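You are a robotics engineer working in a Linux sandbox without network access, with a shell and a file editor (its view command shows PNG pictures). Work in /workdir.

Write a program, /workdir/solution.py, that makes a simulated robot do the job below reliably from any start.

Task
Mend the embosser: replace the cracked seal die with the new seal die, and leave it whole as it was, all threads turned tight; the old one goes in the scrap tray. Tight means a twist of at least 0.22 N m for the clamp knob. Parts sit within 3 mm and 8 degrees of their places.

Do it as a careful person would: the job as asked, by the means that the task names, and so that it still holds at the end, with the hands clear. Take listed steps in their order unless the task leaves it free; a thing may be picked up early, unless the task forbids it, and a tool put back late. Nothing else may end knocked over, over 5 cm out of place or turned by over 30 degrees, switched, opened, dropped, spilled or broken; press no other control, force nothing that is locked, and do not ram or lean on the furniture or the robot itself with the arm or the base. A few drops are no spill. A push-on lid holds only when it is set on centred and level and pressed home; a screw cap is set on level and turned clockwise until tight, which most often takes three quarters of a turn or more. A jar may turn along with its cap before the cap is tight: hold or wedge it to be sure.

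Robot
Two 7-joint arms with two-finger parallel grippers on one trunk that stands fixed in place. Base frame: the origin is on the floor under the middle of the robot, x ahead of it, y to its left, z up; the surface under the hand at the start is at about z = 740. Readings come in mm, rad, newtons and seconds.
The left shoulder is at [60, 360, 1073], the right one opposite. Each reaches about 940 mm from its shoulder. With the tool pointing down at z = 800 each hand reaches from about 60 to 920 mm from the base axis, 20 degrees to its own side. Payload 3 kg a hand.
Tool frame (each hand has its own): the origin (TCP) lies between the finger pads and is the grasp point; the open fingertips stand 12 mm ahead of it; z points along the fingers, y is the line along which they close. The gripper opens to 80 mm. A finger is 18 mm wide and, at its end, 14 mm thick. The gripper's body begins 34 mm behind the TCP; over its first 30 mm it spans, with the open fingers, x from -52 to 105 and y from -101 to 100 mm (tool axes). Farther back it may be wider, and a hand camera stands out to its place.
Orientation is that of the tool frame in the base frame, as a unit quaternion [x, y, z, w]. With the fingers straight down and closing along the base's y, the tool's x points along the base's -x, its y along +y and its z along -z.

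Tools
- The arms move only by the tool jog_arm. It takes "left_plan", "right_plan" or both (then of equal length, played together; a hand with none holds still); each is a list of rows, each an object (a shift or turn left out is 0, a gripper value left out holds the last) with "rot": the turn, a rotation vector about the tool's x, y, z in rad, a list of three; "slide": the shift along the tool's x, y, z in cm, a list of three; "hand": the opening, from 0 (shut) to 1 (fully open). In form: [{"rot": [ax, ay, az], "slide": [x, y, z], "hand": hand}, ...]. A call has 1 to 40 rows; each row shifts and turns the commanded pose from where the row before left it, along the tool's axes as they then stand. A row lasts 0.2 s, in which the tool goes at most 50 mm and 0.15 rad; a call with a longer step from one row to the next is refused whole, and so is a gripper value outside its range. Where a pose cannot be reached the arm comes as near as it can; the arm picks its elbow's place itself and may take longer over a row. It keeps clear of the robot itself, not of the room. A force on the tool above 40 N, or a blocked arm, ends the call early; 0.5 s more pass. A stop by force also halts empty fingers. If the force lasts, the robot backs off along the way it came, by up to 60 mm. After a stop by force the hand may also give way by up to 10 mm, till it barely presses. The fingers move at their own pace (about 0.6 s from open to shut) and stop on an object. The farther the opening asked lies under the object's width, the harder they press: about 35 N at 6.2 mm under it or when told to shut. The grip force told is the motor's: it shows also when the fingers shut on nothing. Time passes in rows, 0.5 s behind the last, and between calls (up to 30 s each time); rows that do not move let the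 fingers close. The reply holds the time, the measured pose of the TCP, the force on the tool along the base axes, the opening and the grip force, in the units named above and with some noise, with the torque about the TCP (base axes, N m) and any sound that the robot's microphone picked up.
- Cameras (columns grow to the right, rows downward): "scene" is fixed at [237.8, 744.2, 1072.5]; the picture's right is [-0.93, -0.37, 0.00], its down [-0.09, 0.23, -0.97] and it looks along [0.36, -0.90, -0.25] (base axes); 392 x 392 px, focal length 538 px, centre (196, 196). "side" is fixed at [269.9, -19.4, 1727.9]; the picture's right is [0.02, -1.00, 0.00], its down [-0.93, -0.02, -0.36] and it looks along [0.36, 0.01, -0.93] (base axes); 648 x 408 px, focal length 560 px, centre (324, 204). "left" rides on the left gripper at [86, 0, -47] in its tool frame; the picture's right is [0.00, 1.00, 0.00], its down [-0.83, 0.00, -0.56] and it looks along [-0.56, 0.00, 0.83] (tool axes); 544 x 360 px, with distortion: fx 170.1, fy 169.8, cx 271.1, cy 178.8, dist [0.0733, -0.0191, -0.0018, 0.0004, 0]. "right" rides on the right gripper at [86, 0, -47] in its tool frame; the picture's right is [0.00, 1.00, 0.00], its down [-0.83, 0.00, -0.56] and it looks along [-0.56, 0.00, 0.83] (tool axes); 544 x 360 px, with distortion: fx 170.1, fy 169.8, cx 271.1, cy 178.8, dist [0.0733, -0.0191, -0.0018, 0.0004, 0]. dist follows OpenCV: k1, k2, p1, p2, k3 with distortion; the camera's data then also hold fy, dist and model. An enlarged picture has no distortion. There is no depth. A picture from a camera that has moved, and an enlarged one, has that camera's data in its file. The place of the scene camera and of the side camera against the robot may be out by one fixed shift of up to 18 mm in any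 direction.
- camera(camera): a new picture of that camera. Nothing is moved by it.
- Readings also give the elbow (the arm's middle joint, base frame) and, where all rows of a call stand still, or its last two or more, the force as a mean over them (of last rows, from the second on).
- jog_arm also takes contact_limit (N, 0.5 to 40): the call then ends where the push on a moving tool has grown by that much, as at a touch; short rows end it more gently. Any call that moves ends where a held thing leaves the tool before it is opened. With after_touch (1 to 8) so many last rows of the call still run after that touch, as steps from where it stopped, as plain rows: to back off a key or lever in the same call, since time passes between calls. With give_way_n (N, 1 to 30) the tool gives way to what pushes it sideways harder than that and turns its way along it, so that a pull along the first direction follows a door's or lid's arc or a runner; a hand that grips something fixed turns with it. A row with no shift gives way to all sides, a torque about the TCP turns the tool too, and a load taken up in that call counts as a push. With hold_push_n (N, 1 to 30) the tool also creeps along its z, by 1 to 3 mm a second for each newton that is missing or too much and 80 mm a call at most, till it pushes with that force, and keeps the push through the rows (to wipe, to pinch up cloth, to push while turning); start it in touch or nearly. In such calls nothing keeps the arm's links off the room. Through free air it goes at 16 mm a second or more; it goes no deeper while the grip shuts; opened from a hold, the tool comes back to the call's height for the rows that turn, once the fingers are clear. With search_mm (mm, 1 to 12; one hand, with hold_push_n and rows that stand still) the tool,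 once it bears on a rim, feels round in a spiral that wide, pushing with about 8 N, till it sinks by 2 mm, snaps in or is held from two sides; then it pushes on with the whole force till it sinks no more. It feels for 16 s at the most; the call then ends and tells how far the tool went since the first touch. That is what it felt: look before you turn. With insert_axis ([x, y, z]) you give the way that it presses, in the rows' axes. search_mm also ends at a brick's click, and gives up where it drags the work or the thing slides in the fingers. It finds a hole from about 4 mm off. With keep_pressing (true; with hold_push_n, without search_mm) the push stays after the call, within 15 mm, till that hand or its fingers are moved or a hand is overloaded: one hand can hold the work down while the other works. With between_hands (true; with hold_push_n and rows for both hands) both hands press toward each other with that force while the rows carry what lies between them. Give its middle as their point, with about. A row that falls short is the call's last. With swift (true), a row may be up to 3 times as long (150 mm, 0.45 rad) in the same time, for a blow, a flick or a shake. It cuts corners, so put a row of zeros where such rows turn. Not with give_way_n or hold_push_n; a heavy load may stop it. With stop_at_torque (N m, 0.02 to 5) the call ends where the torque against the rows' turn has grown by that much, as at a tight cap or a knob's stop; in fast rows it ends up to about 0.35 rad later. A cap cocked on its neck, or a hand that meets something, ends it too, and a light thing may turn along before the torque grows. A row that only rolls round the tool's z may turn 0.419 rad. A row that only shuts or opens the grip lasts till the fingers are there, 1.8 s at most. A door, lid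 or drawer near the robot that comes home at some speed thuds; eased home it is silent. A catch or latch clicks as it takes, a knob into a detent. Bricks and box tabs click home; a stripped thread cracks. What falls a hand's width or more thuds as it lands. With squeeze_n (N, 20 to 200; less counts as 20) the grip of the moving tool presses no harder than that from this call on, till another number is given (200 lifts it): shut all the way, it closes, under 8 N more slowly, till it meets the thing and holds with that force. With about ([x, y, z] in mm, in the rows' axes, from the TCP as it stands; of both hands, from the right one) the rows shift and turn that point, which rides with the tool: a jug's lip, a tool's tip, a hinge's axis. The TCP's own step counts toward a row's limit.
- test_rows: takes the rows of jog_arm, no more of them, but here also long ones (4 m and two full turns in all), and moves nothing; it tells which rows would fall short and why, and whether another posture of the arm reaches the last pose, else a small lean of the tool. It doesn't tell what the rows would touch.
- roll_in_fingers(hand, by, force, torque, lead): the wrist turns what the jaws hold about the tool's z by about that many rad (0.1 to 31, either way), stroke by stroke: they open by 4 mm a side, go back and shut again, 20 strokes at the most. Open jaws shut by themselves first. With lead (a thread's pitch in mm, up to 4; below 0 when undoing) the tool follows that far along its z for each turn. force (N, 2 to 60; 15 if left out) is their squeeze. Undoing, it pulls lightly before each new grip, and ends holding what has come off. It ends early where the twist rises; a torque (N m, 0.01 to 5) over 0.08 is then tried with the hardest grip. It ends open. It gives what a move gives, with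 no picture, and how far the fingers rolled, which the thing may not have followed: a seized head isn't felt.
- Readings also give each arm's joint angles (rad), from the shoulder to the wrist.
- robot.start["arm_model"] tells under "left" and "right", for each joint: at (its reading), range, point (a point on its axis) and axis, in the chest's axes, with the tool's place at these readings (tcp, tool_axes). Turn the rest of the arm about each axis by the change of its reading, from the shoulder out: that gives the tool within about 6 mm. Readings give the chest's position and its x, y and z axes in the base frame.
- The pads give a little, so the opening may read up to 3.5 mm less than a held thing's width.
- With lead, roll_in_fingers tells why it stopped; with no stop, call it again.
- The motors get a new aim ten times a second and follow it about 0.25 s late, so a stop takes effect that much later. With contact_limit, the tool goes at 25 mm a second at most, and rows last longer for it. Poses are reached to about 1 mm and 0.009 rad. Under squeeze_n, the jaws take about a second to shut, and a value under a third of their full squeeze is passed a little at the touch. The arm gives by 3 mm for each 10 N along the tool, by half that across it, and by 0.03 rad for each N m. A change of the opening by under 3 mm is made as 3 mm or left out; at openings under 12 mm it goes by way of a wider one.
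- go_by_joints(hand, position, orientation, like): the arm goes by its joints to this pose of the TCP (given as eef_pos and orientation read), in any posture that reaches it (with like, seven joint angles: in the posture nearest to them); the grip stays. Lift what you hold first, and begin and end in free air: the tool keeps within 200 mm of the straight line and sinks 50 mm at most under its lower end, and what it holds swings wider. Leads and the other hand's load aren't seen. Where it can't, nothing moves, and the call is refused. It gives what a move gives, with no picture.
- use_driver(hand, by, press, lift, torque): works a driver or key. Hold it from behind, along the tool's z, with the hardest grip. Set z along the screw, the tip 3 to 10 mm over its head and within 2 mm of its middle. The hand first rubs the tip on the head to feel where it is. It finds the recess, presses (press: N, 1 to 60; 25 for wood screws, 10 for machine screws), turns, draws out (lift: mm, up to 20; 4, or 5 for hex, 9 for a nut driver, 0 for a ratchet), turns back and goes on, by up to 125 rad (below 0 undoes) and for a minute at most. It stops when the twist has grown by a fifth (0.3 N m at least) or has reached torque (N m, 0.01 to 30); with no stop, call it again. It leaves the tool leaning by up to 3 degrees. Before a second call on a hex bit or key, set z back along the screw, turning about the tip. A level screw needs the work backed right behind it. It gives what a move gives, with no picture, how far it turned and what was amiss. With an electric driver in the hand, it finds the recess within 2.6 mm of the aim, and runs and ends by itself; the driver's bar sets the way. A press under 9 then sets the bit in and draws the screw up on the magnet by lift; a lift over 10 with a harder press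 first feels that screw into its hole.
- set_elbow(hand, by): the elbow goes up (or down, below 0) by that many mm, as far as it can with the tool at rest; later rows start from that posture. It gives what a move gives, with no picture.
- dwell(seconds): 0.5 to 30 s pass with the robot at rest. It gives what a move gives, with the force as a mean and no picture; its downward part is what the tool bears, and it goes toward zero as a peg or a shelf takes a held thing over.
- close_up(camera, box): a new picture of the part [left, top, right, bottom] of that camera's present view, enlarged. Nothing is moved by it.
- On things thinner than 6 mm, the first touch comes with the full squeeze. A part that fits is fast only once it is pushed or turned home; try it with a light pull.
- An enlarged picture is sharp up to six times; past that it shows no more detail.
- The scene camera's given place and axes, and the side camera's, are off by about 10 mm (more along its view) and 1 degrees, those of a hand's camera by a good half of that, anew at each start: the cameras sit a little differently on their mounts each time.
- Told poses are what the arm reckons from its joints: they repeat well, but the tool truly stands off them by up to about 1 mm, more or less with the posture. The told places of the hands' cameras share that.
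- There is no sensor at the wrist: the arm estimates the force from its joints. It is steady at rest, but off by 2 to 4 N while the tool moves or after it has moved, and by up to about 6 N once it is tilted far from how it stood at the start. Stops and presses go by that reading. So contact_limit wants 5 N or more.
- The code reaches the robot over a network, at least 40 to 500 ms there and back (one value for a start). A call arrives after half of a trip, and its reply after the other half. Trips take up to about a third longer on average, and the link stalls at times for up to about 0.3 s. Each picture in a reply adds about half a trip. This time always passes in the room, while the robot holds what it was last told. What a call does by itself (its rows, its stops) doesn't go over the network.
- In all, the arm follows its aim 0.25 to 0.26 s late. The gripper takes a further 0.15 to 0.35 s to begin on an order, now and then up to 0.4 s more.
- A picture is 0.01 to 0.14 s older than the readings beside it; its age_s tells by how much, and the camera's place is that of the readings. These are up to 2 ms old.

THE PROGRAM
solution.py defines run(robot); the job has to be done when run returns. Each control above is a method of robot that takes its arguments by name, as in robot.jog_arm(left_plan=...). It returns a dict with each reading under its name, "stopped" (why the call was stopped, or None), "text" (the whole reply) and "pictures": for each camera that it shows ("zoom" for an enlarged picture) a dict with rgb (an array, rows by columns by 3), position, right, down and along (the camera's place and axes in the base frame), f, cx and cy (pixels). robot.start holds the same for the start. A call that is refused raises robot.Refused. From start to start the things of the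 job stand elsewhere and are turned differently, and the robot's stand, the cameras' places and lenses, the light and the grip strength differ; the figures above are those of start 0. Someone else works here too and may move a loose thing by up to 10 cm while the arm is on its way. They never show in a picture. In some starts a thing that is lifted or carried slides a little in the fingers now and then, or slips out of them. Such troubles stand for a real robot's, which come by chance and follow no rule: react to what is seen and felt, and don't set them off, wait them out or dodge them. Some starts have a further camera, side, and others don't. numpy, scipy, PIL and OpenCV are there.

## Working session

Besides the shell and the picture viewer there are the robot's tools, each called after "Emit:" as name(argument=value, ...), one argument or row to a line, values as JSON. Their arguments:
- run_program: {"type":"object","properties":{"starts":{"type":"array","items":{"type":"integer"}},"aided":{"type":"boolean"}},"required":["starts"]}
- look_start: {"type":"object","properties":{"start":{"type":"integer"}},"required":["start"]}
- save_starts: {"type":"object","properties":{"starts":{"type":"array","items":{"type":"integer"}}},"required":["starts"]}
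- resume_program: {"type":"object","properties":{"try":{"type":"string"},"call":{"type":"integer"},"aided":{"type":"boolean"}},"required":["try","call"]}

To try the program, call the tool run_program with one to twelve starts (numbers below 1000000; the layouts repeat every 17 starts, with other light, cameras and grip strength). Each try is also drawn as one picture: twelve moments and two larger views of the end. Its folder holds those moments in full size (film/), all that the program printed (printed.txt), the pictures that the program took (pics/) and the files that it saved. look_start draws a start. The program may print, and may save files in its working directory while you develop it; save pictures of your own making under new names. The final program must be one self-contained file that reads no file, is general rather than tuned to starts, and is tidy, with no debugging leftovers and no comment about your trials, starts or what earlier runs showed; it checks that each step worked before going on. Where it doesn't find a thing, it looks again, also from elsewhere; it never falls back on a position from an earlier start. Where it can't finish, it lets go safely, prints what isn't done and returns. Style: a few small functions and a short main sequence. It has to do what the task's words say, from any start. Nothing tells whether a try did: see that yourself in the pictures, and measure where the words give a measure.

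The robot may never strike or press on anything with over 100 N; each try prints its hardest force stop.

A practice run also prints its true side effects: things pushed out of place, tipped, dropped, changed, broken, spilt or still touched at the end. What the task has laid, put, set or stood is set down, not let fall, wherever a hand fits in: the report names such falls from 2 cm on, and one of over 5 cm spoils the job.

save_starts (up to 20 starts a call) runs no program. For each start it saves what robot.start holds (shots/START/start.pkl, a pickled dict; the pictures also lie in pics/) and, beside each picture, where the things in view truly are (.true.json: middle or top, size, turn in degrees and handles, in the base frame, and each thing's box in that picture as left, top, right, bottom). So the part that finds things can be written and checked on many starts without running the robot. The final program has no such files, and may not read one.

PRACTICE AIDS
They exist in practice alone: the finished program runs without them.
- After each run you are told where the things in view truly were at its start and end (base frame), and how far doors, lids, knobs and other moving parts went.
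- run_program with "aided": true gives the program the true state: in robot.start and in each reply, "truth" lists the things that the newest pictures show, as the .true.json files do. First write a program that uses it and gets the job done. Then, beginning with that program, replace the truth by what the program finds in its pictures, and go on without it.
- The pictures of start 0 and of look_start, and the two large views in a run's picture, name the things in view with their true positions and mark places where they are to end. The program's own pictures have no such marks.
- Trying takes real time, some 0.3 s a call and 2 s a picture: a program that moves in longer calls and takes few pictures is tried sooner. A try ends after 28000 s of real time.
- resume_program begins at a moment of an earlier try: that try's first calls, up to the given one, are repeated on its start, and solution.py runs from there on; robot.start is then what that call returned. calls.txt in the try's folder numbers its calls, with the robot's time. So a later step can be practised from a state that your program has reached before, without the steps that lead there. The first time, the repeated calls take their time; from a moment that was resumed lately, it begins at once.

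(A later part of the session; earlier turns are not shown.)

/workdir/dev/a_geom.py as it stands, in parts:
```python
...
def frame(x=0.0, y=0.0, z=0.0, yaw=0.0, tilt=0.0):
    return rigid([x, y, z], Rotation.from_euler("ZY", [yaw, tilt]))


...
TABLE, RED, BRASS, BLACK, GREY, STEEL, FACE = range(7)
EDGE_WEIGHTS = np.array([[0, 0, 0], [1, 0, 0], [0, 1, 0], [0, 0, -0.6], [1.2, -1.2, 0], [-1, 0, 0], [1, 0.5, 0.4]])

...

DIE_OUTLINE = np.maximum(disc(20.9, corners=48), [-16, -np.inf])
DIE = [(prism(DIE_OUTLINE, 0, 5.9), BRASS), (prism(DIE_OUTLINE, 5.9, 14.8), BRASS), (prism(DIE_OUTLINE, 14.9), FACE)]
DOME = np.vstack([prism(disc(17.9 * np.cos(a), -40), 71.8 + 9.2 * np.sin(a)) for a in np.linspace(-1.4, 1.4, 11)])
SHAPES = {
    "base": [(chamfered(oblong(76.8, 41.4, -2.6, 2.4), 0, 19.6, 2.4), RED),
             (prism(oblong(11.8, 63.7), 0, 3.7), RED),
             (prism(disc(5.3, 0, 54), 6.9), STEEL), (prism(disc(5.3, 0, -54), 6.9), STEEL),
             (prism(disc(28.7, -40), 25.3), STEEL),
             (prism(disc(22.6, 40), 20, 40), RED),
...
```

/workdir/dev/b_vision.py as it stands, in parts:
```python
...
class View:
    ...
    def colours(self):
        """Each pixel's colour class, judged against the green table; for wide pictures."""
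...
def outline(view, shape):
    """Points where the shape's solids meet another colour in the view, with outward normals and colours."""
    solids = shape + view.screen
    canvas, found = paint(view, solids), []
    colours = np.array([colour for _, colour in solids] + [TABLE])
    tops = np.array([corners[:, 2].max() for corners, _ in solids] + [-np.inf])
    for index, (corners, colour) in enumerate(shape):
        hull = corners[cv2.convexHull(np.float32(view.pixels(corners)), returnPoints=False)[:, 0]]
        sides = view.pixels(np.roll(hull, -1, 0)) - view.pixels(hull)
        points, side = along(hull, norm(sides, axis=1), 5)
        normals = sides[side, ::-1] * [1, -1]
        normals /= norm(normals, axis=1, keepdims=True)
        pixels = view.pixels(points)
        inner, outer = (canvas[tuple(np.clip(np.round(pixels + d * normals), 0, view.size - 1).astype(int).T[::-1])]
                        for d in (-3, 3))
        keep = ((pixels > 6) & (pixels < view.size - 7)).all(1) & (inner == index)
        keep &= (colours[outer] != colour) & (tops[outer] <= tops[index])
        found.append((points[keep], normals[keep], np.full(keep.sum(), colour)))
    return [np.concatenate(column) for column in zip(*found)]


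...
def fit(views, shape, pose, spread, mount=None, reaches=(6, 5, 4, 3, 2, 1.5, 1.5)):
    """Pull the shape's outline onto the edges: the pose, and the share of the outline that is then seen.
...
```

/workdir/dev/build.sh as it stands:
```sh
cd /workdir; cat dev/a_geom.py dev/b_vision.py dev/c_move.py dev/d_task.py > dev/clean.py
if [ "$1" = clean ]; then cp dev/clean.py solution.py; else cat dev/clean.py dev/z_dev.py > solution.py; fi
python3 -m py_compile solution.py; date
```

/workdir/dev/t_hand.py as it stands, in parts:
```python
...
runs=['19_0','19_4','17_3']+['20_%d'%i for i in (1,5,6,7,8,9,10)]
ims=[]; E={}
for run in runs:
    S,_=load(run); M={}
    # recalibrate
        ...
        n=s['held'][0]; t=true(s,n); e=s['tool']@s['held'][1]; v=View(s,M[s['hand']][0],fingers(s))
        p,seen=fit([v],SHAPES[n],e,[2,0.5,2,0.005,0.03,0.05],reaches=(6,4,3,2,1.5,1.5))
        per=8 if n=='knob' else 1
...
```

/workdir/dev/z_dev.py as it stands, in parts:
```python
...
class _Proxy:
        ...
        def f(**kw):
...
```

View /tmp/m.png

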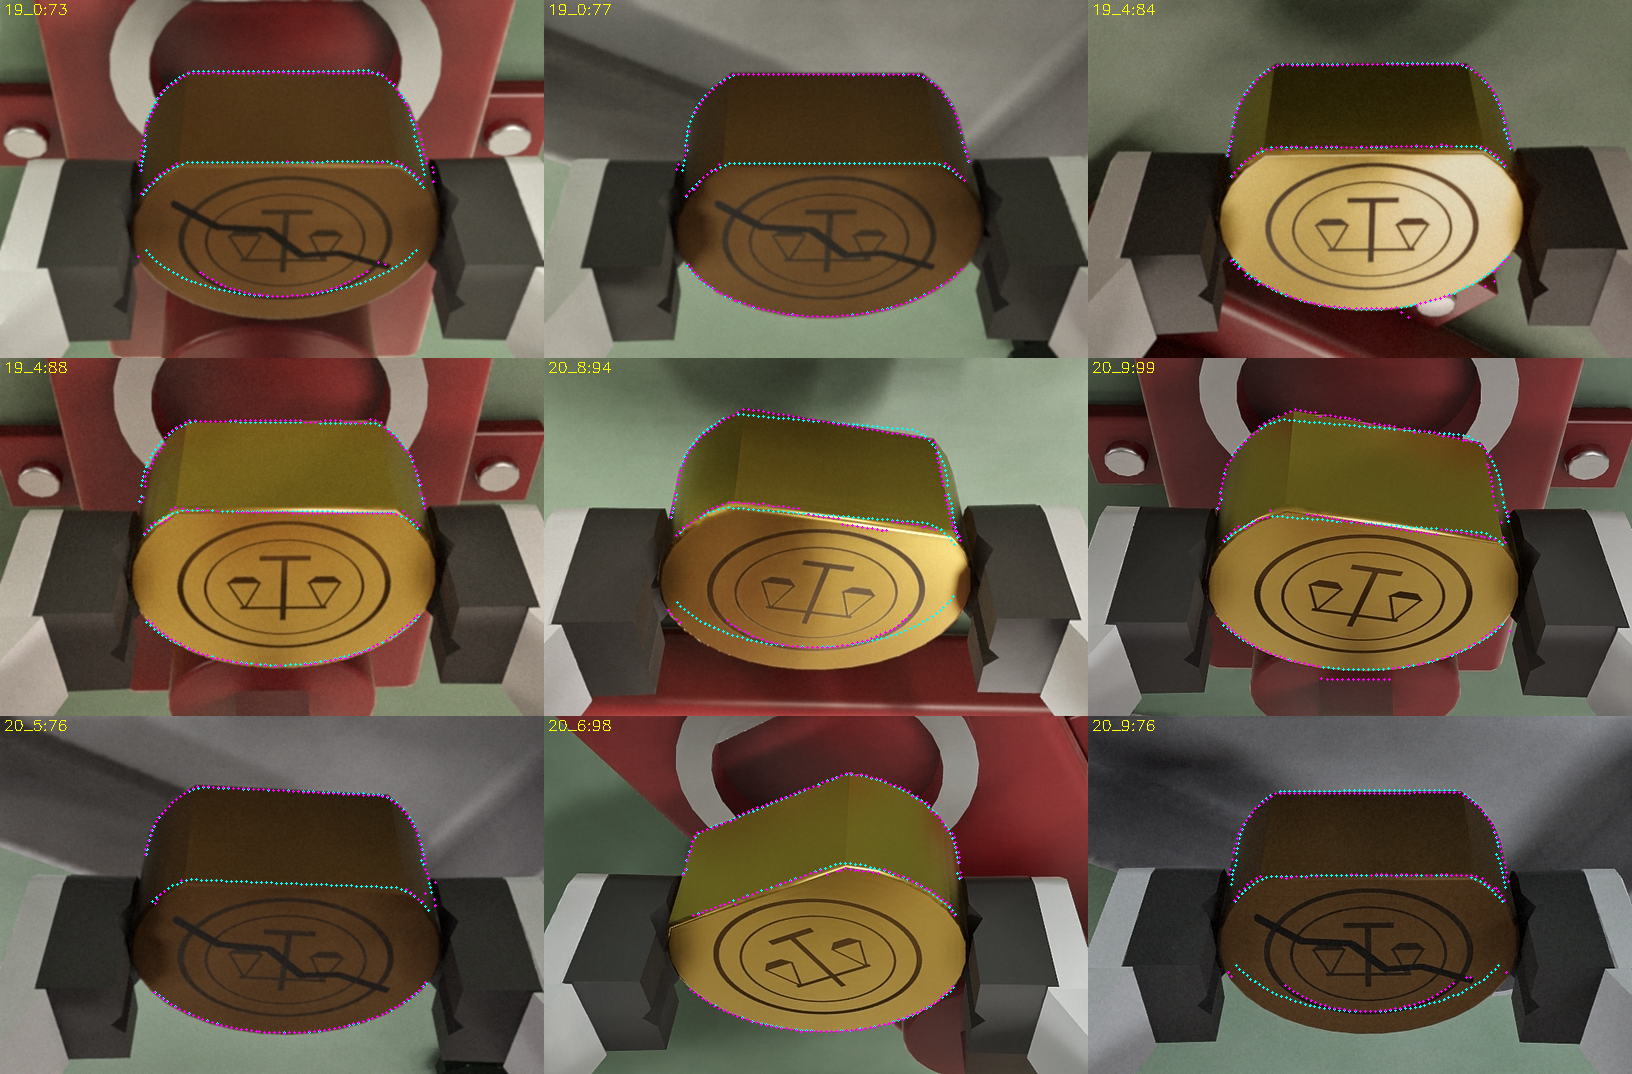

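```bash
cd /workdir && python3 - <<'E'
p='dev/b_vision.py'; s=open(p).read()
s=s.replace('''        found.append((points[keep], normals[keep], np.full(keep.sum(), colour)))''','''        kinds = np.where((colour == FACE) & (colours[outer] != BRASS), BRASS, colour)
        found.append((points[keep], normals[keep], kinds[keep]))''')
open(p,'w').write(s)
p='dev/a_geom.py'; s=open(p).read()
s=s.replace('[1, 0.5, 0.4]])','[0, 0, 0.6]])')
open(p,'w').write(s)
p='dev/t_hand.py'; s=open(p).read()
s=s.replace("p,seen=fit([v],SHAPES[n],e,[2,0.5,2,0.005,0.03,0.05],reaches=(6,4,3,2,1.5,1.5))","p,seen=hand_fit(v,n,e)")
s=s.replace("ims=[]; E={}","""ims=[]; E={}
def hand_fit(v,n,e):
    return max((fit([v],SHAPES[n],e@frame(yaw=y),[2,2,2,0.01,0.01,0.1],reaches=(5,4,3,2,1.5,1.2,1.2)) for y in ((-.15,0,.15) if 'die' in n else (0,))),key=lambda f:f[1])""")
open(p,'w').write(s)
E
bash dev/build.sh clean; cd dev; python3 dims2.py x | tail -32 | head -13;  python3 t_hand.py -v | grep 'die\|mean\|std\|max\|^[kh]'
```

```text
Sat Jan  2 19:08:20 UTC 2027
1.2 {'base': [0.85, 0.29], 'knob*': [0.91, 0.08], 'head*': [0.77, 0.27], 'tray': [0.98, 0.08], 'old die*': [0.91, 0.09], 'new die': [0.95, 0.14], 'new die*': [0.96, 0.18], 'head': [0.88, 0.24], 'knob': [0.97, 0.1], 'old die': [0.94, 0.11]}
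1.2 {'base': [0.84, 0.3], 'knob*': [0.91, 0.09], 'head*': [0.77, 0.27], 'tray': [0.98, 0.07], 'old die*': [0.91, 0.08], 'new die': [0.95, 0.13], 'new die*': [0.98, 0.15], 'head': [0.89, 0.24], 'knob': [0.97, 0.1], 'old die': [0.95, 0.11]}
base [ 0.12  0.   -0.03  0.01  0.01  0.  ] [0.28 0.41 0.16 0.04 0.04 0.05]
knob* [ 0.03  0.07  0.05 -0.02 -0.01  0.  ] [0.22 0.24 0.2  0.09 0.08 0.01]
head* [ 0.06  0.09 -0.01 -0.06 -0.19 -0.01] [0.27 0.24 0.16 0.14 0.36 0.1 ]
tray [ 0.09 -0.08  0.02 -0.01 -0.   -0.  ] [0.36 0.33 0.1  0.01 0.01 0.05]
old die* [-0.02  0.05  0.06 -0.01 -0.06  0.  ] [0.27 0.38 0.23 0.07 0.21 0.01]
new die [-0.06  0.21  0.   -0.   -0.    0.01] [0.51 0.42 0.15 0.01 0.01 0.02]
new die* [-0.01  0.16  0.14  0.02 -0.2   0.  ] [0.18 0.31 0.18 0.13 0.21 0.02]
head [ 0.28  0.12 -0.08 -0.01  0.02 -0.05] [0.36 0.29 0.09 0.02 0.05 0.19]
knob [ 0.14 -0.14 -0.02  0.    0.   -0.  ] [0.32 0.36 0.1  0.01 0.01 0.01]
old die [ 0.68 -0.22 -0.13  0.    0.01  0.  ] [0.2  0.12 0.07 0.   0.01 0.  ]
bx0=-79.32(0.07), bx1=74.17(0.09), by=41.40(0.04), bz=19.69(0.18), bc=2.52(0.13), ew=11.76(0.05), ey=63.66(0.08), ez=3.68(0.22), boy=54.02(0.08), bor=5.32(0.05), boz=6.87(0.19), rr=28.76(0.03), rz=25.33(0.14), pw=8.05(0.04), pz=85.21(0.44), sr=4.36(0.23), sz=102.25(0.63), ur=20.16(0.06), uz=12.45(0.84), bw=13.63(0.08), b0=22.49(0.64), b1=47.07(0.23), sw=17.58(0.06), sc=1.86(0.15), s1=49.25(0.15), hw=8.03(0.07), hr=17.62(0.04), h0=17.56(0.34), h1=51.16(0.15), dr=17.89(0.02), dz=71.82(0.11), dh=9.08(0.07), kb=12.37(0.13), kh=6.98(0.19), kr=18.75(0.04), kz=23.31(0.15), kc=1.29(0.17), er=20.71(0.03), ef=15.77(0.05), ez1=15.20(0.06), tb=50.04(0.09), tt=50.13(0.09), tz=26.69(0.20), tc=6.57(0.10), cr=22.60(0.22)
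   19_0 73 old die [ 0.1 -0.4 -0.1  0.3  0. ] [ 0.2  0.  -0.2  0.5  0.2] 1.00 0
   19_0 77 old die [ 0.9 -0.6 -0.5  0.2  0.3] [ 0.1  0.2 -0.6 -1.   0.5] 0.81 0
   19_0 94 new die [-0.5  0.1  0.2  5.2  0. ] [-0.   0.3  0.   0.4  0.1] 1.00 0
   19_0 98 new die [-1.1 -0.9  0.2  5.5  0. ] [ 0.6 -0.3 -0.8 -0.5  0.1] 0.99 0
   19_4 61 old die [-0.4 -0.4  0.   0.   0. ] [-0.1 -0.1 -0.  -0.2  0.3] 1.00 0
   19_4 66 old die [ 0.  -0.4 -0.3 -0.1  0.1] [-0.5  0.4 -0.2 -0.8  0.7] 0.88 0
   19_4 84 new die [-0.2 -1.   0.   0.1  0. ] [ 0.2  0.4 -0.7 -3.1  0.3] 0.99 0
   19_4 88 new die [-0.2 -0.8 -0.1  1.1  0.3] [ 0.8  0.3 -0.7  0.3  0.4] 0.99 0
   17_3 74 old die [-0.8 -0.5 -0.2  0.3  0.1] [-0.6 -0.4 -0.7 -0.1  0.2] 1.00 0
   20_1 73 old die [-1.1 -0.3  0.3  0.1  0.1] [-0.7  0.2 -0.2  0.7  0.1] 1.00 0
   20_1 77 old die [-0.3 -0.6  0.3  0.4  0.2] [-0.3  0.2 -0.5  1.4  0.2] 0.98 0
   20_1 97 new die [-0.1  0.9  0.2  4.5  0. ] [ 0.1  0.2 -0.7  0.9  0.5] 0.99 0
   20_1 101 new die [-0.4  1.3  0.   4.9  0. ] [ 0.1  0.2 -0.7 -0.7  0.1] 0.96 0
   20_5 72 old die [-1.6  1.   0.2  0.   0. ] [-0.5  2.  -1.  -0.5  0. ] 1.00 0
   20_5 76 old die [ 0.3 -0.7 -0.3  3.4  0.3] [ 0.6 -1.1 -0.1 -0.5  0.5] 0.76 0
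   20_5 93 new die [-2.9  1.4  0.2 -0.2  0. ] [-0.9  1.3 -0.7 -1.7  0.1] 1.00 0
   20_5 97 new die [-2.   1.3  0.5  0.2  0.3] [ 0.6  1.1 -1.  -1.1  0.4] 0.99 0
   20_6 72 old die [-0.  -0.2  0.2 -0.   0.1] [ 0.8  0.2 -0.2 -0.2  0.1] 1.00 0
   20_6 76 old die [ 0.   0.5 -0.1 -0.1  0.4] [0.4 0.4 0.2 0.8 0.4] 0.75 0
   20_6 95 new die [-0.3  0.4  0.3  1.4  0. ] [ 0.3  0.6 -0.2  0.5  0.1] 1.00 0
   20_6 98 new die [-1.1  0.4  0.6  1.3  0.2] [ 0.4  0.5 -0.2  0.5  0.4] 0.99 0
   20_7 72 old die [-0.   0.5  0.1  0.   0. ] [ 0.6  0.3 -0.7 -0.7  0.1] 1.00 0
   20_7 76 old die [-0.   0.  -0.5  0.3  0.3] [ 0.4  0.1 -0.8 -0.5  0.3] 1.00 0
   20_7 95 new die [ 0.8  1.  -0.1 -1.3  0. ] [ 1.1  0.3 -0.9 -0.1  0.6] 0.95 0
   20_7 98 new die [-1.4  0.1 -0.  -0.7  0.4] [ 0.1 -0.1 -0.1  0.8  0.6] 0.94 0
   20_8 71 old die [ 0.3 -0.1 -0.2  0.1  0.1] [ 0.6  0.2 -0.6 -0.4  0.3] 1.00 0
   20_8 75 old die [-0.6 -0.5  0.3  0.   0.1] [-0.9  0.4 -0.8  1.7  0.2] 0.80 0
   20_8 94 new die [-0.6 -0.4  0.  12.7  0. ] [-0.5 -0.5 -0.8  0.5  0.6] 0.98 0
   20_8 97 new die [-0.   1.1 -0.3 13.2  0.2] [ 0.2  0.5 -0.9  0.4  0.3] 0.99 0
   20_9 72 old die [ 0.5  0.1 -0.2 -1.2  0. ] [ 0.7 -0.2 -0.5 -0.9  0.2] 0.99 0
   20_9 76 old die [ 0.6 -0.5  0.6 -1.1  0.2] [ 0.2 -0.8  0.4 -1.1  0.2] 0.98 0
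   20_9 95 new die [ 0.6 -0.1  0.1 13.7  0.1] [ 0.7  0.4 -0.3  0.3  0.2] 0.92 0
   20_9 99 new die [ 0.3 -0.  -0.7 13.7  0.2] [ 1.2 -0.2 -0.5  0.3  0.2] 0.97 0
   20_10 62 old die [-0.7  0.9  0.7 -0.9  0.1] [-0.1  0.6 -0.1 -1.4  0.1] 1.00 0
   20_10 66 old die [-0.6  0.4  0.8 -0.9  0.1] [ 0.1  0.2  0.3 -1.2  0.2] 0.96 0
   20_10 98 old die [-0.2 -1.4 -0.1  0.4  0. ] [-1.1 -0.9 -0.3 -0.5  0.2] 0.96 0
   20_10 102 old die [ 0.9  0.7 -0.2  0.6  0.2] [ 0.3  0.5 -0.1  0.3  0.1] 0.69 0
   20_10 133 new die [-0.5  0.2  0.1 -1.9  0.1] [-0.3 -0.3 -0.1 -4.   0.2] 0.99 0
   20_10 137 new die [-0.5  0.2 -0.  -2.5  0.2] [-0.3 -0.3  0.  -1.1  0.3] 1.00 0
knob 43 
 mean [ 0.02  0.   -0.66  0.03  0.29  0.06  0.09 -0.14  0.08  0.33  0.91] 
 std  [0.8  0.55 1.42 0.33 0.29 0.65 0.44 0.63 0.49 0.31 0.11] 
 max  [2.48 1.32 3.8  0.86 1.15 3.26 0.91 3.64 1.17 1.29 1.  ]
head 38 
 mean [-0.01 -0.26 -0.25 -0.13  0.19  0.16 -0.14 -0.29 -0.24  0.47  0.78] 
 std  [0.6  0.61 0.52 0.26 0.11 0.41 0.49 0.38 0.41 0.28 0.07] 
 max  [1.28 1.41 1.51 0.81 0.46 0.96 1.07 1.11 1.19 1.13 0.97]
old die 21 
 mean [-0.13 -0.13  0.04  0.08  0.13  0.02  0.11 -0.31 -0.24  0.25  0.93] 
 std  [0.62 0.59 0.36 0.89 0.11 0.54 0.62 0.37 0.82 0.16 0.1 ] 
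 max  [1.6  1.41 0.8  3.4  0.38 1.07 2.   0.96 1.65 0.68 1.  ]
new die 18 
 mean [-0.56  0.28  0.07  3.93  0.11  0.24  0.24 -0.51 -0.41  0.31  0.98] 
 std  [0.88 0.74 0.28 5.54 0.12 0.52 0.47 0.34 1.31 0.17 0.02] 
 max  [ 2.92  1.44  0.7  13.75  0.36  1.19  1.29  0.96  3.99  0.61  1.  ]
```

```bash
cd /workdir && sed -i 's/disc(20.9, corners=48), \[-16, -np.inf\]/disc(20.7, corners=48), [-15.8, -np.inf]/; s/5.9, 14.8)/5.9, 15.1)/; s/DIE_OUTLINE, 14.9)/DIE_OUTLINE, 15.2)/' dev/a_geom.py && bash dev/build.sh clean && cd dev && python3 t_hand.py -v | grep 'knob\|mean\|std\|max\|^[khno]'
```

```text
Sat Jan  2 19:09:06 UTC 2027
   19_0 25 knob [ 0.1  0.4  1.2 -0.2  0.3] [ 0.4  0.7 -0.4  0.2  0.3] 0.73 1
   19_0 28 knob [-0.2  0.2  1.   0.7  0.3] [-0.3  0.4 -0.3  0.8  0.3] 0.92 1
   19_0 142 knob [0.7 0.3 0.2 0.2 0. ] [ 0.1  0.4 -0.2  0.1  0.1] 0.96 0
   19_0 145 knob [-0.  -0.8  0.8  0.4  0.1] [-0.3 -0.2  0.1  0.2  0.2] 0.98 0
   19_4 24 knob [-0.3 -0.3 -1.2 -0.   0.3] [0.1 0.  0.  0.4 0.2] 0.90 1
   19_4 28 knob [-0.1 -0.4 -1.   0.2  0.3] [ 0.5 -0.4  0.   0.6  0.3] 1.00 1
   19_4 128 knob [1.1 0.  0.3 0.9 0.1] [ 0.4 -0.1  0.1  1.1  0.1] 1.00 0
   19_4 131 knob [ 0.5  0.3 -0.3  0.   0.5] [-0.3 -0.2 -0.3  0.5  0.4] 0.94 1
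   17_3 24 knob [-1.4  0.2 -0.5 -0.   0.4] [-0.5  0.3  0.1 -0.1  0.3] 0.86 0
   17_3 27 knob [-1.1  0.3 -0.7  0.1  0.2] [-0.3  0.3  0.1  0.3  0.2] 1.00 0
   20_1 24 knob [-0.1  0.  -0.1  0.1  1. ] [ 0.1 -0.1 -0.3 -0.3  0.9] 1.00 1
   20_1 28 knob [-0.6 -0.1 -0.5 -0.4  0.4] [-0.4 -0.3 -0.4 -0.2  0.4] 0.91 0
   20_1 143 knob [ 0.1 -0.3 -0.1 -0.5  0. ] [-0.4  0.2 -0.2 -0.2  0. ] 0.99 0
   20_1 146 knob [ 0.3 -0.3  0.4 -0.1  0.3] [-0.4  0.5  0.   0.2  0.3] 0.91 0
   20_5 24 knob [-0.4  0.7  0.9 -0.3  0.3] [-0.2  0.4  0.3 -0.8  0.3] 0.92 1
   20_5 28 knob [-0.8  0.5  0.4 -0.2  0.1] [-1.2  0.7 -0.  -0.8  0.2] 0.87 2
   20_5 138 knob [-0.8 -1.  -0.1 -0.2  0.2] [-0.6 -0.7 -0.1 -0.2  0.1] 1.00 0
   20_5 142 knob [-1.  -0.5 -3.1 -0.2  0.3] [-0.3 -0.  -0.5  0.5  0.3] 0.98 0
   20_5 156 knob [-0.1 -1.  -3.  -0.2  0.1] [ 0.6 -0.6 -0.5  0.6  0.1] 0.98 0
   20_5 170 knob [-1.  -0.5 -2.3 -0.2  0. ] [-0.5 -0.4  0.1  0.4  0. ] 0.99 0
   20_5 184 knob [-0.4 -0.4 -3.2 -0.2  0.1] [-0.3 -0.1 -0.6  0.4  0.1] 0.96 0
   20_5 198 knob [-0.7 -0.9 -3.2 -0.2  0.1] [-0.1 -0.5 -0.1  0.5  0.1] 0.97 0
   20_5 212 knob [ 0.2 -0.4 -3.7 -0.3  0. ] [ 0.2 -0.3 -0.6  0.3  0.1] 0.97 0
   20_6 24 knob [-0.2 -0.5 -2.3  0.7  1.1] [ 0.1 -0.6 -0.2  0.6  1.3] 1.00 2
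   20_6 27 knob [-0.1  0.6 -1.5 -0.3  0.3] [ 0.1  0.6  0.4 -0.3  0.4] 0.87 1
   20_6 139 knob [-0.4  0.3  0.  -0.2  0. ] [-0.1  0.6  0.2 -0.1  0. ] 0.83 0
   20_6 142 knob [-0.7 -0.2 -0.1  0.3  0.6] [-0.2 -0.   0.1  0.3  0.6] 1.00 1
   20_7 24 knob [-0.7  1.   0.6  0.5  0.9] [-0.7  0.8 -0.2  0.8  1.1] 0.92 2
   20_7 28 knob [ 0.9 -0.2  1.4  0.2  0.4] [ 0.4 -0.2  0.5  0.4  0.4] 0.80 1
   20_7 140 knob [ 0.4 -0.4  0.3  0.2  0.1] [0.3 0.3 0.  0.5 0.1] 0.78 0
   20_7 144 knob [ 0.9  0.2 -0.2 -0.3  0.1] [ 1.1  0.5 -0.3  0.   0.1] 1.00 0
   20_8 24 knob [ 0.2  0.  -3.5 -0.3  0.7] [ 0.5 -0.1 -0.8  0.1  0.8] 0.58 1
   20_8 27 knob [-0.7  0.8 -3.8 -0.4  0.4] [ 3.2  0.8 -3.6 -0.   0.5] 0.72 1
   20_8 144 knob [ 1.4  0.  -0.2 -0.2  0. ] [0.  0.  0.2 0.4 0.1] 0.94 0
   20_8 147 knob [ 0.3 -0.8 -0.3 -0.   0.2] [ 0.  -0.8 -0.2  0.2  0.2] 1.00 0
   20_9 24 knob [-0.2 -0.3  0.9 -0.2  1.1] [ 0.3 -0.3 -0.1 -0.2  1.2] 0.99 1
   20_9 28 knob [-0.1  1.   0.2 -0.4  0.3] [ 0.7  0.5 -0.  -0.4  0.2] 1.00 1
   20_9 145 knob [ 0.4  0.6 -0.5  0.9  0. ] [ 0.3  0.5 -0.2 -0.1  0.1] 0.98 1
   20_9 149 knob [0.2 0.6 0.4 0.3 0. ] [-0.1  0.4  0.6 -0.5  0.1] 0.90 1
   20_10 25 knob [ 0.3 -0.  -0.9  0.1  0.6] [ 0.2 -0.2  0.8 -0.7  0.5] 0.67 1
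   20_10 29 knob [-0.2  0.  -0.7 -0.   0.2] [ 0.2  0.1  0.5 -1.1  0.3] 0.78 1
   20_10 179 knob [2.3 0.5 0.  0.3 0. ] [0.1 0.1 0.2 0.2 0.1] 0.68 0
   20_10 183 knob [ 2.5  1.3 -0.5  0.3  0.4] [ 0.1  0.9 -0.1 -0.6  0.6] 0.81 1
knob 43 
 mean [ 0.02  0.   -0.66  0.03  0.29  0.07  0.09 -0.14  0.09  0.33  0.91] 
 std  [0.8  0.55 1.42 0.33 0.29 0.64 0.44 0.62 0.47 0.31 0.11] 
 max  [2.48 1.32 3.8  0.86 1.15 3.21 0.91 3.58 1.14 1.29 1.  ]
head 38 
 mean [-0.01 -0.26 -0.25 -0.13  0.19  0.16 -0.14 -0.29 -0.25  0.47  0.79] 
 std  [0.6  0.61 0.52 0.26 0.11 0.41 0.48 0.38 0.38 0.28 0.07] 
 max  [1.28 1.41 1.51 0.81 0.46 0.87 1.12 1.12 1.12 1.14 0.97]
old die 21 
 mean [-0.13 -0.13  0.04  0.08  0.13  0.12  0.14 -0.21  0.06  0.25  0.93] 
 std  [0.62 0.59 0.36 0.89 0.11 0.52 0.62 0.38 0.72 0.18 0.1 ] 
 max  [1.6  1.41 0.8  3.4  0.38 0.98 2.06 0.79 1.77 0.82 1.  ]
new die 18 
 mean [-0.56  0.28  0.07  3.93  0.11  0.42  0.23 -0.37  0.47  0.38  0.98] 
 std  [0.88 0.74 0.28 5.54 0.12 0.49 0.5  0.35 0.87 0.18 0.03] 
 max  [ 2.92  1.44  0.7  13.75  0.36  1.21  1.34  0.8   1.93  0.77  1.  ]
```

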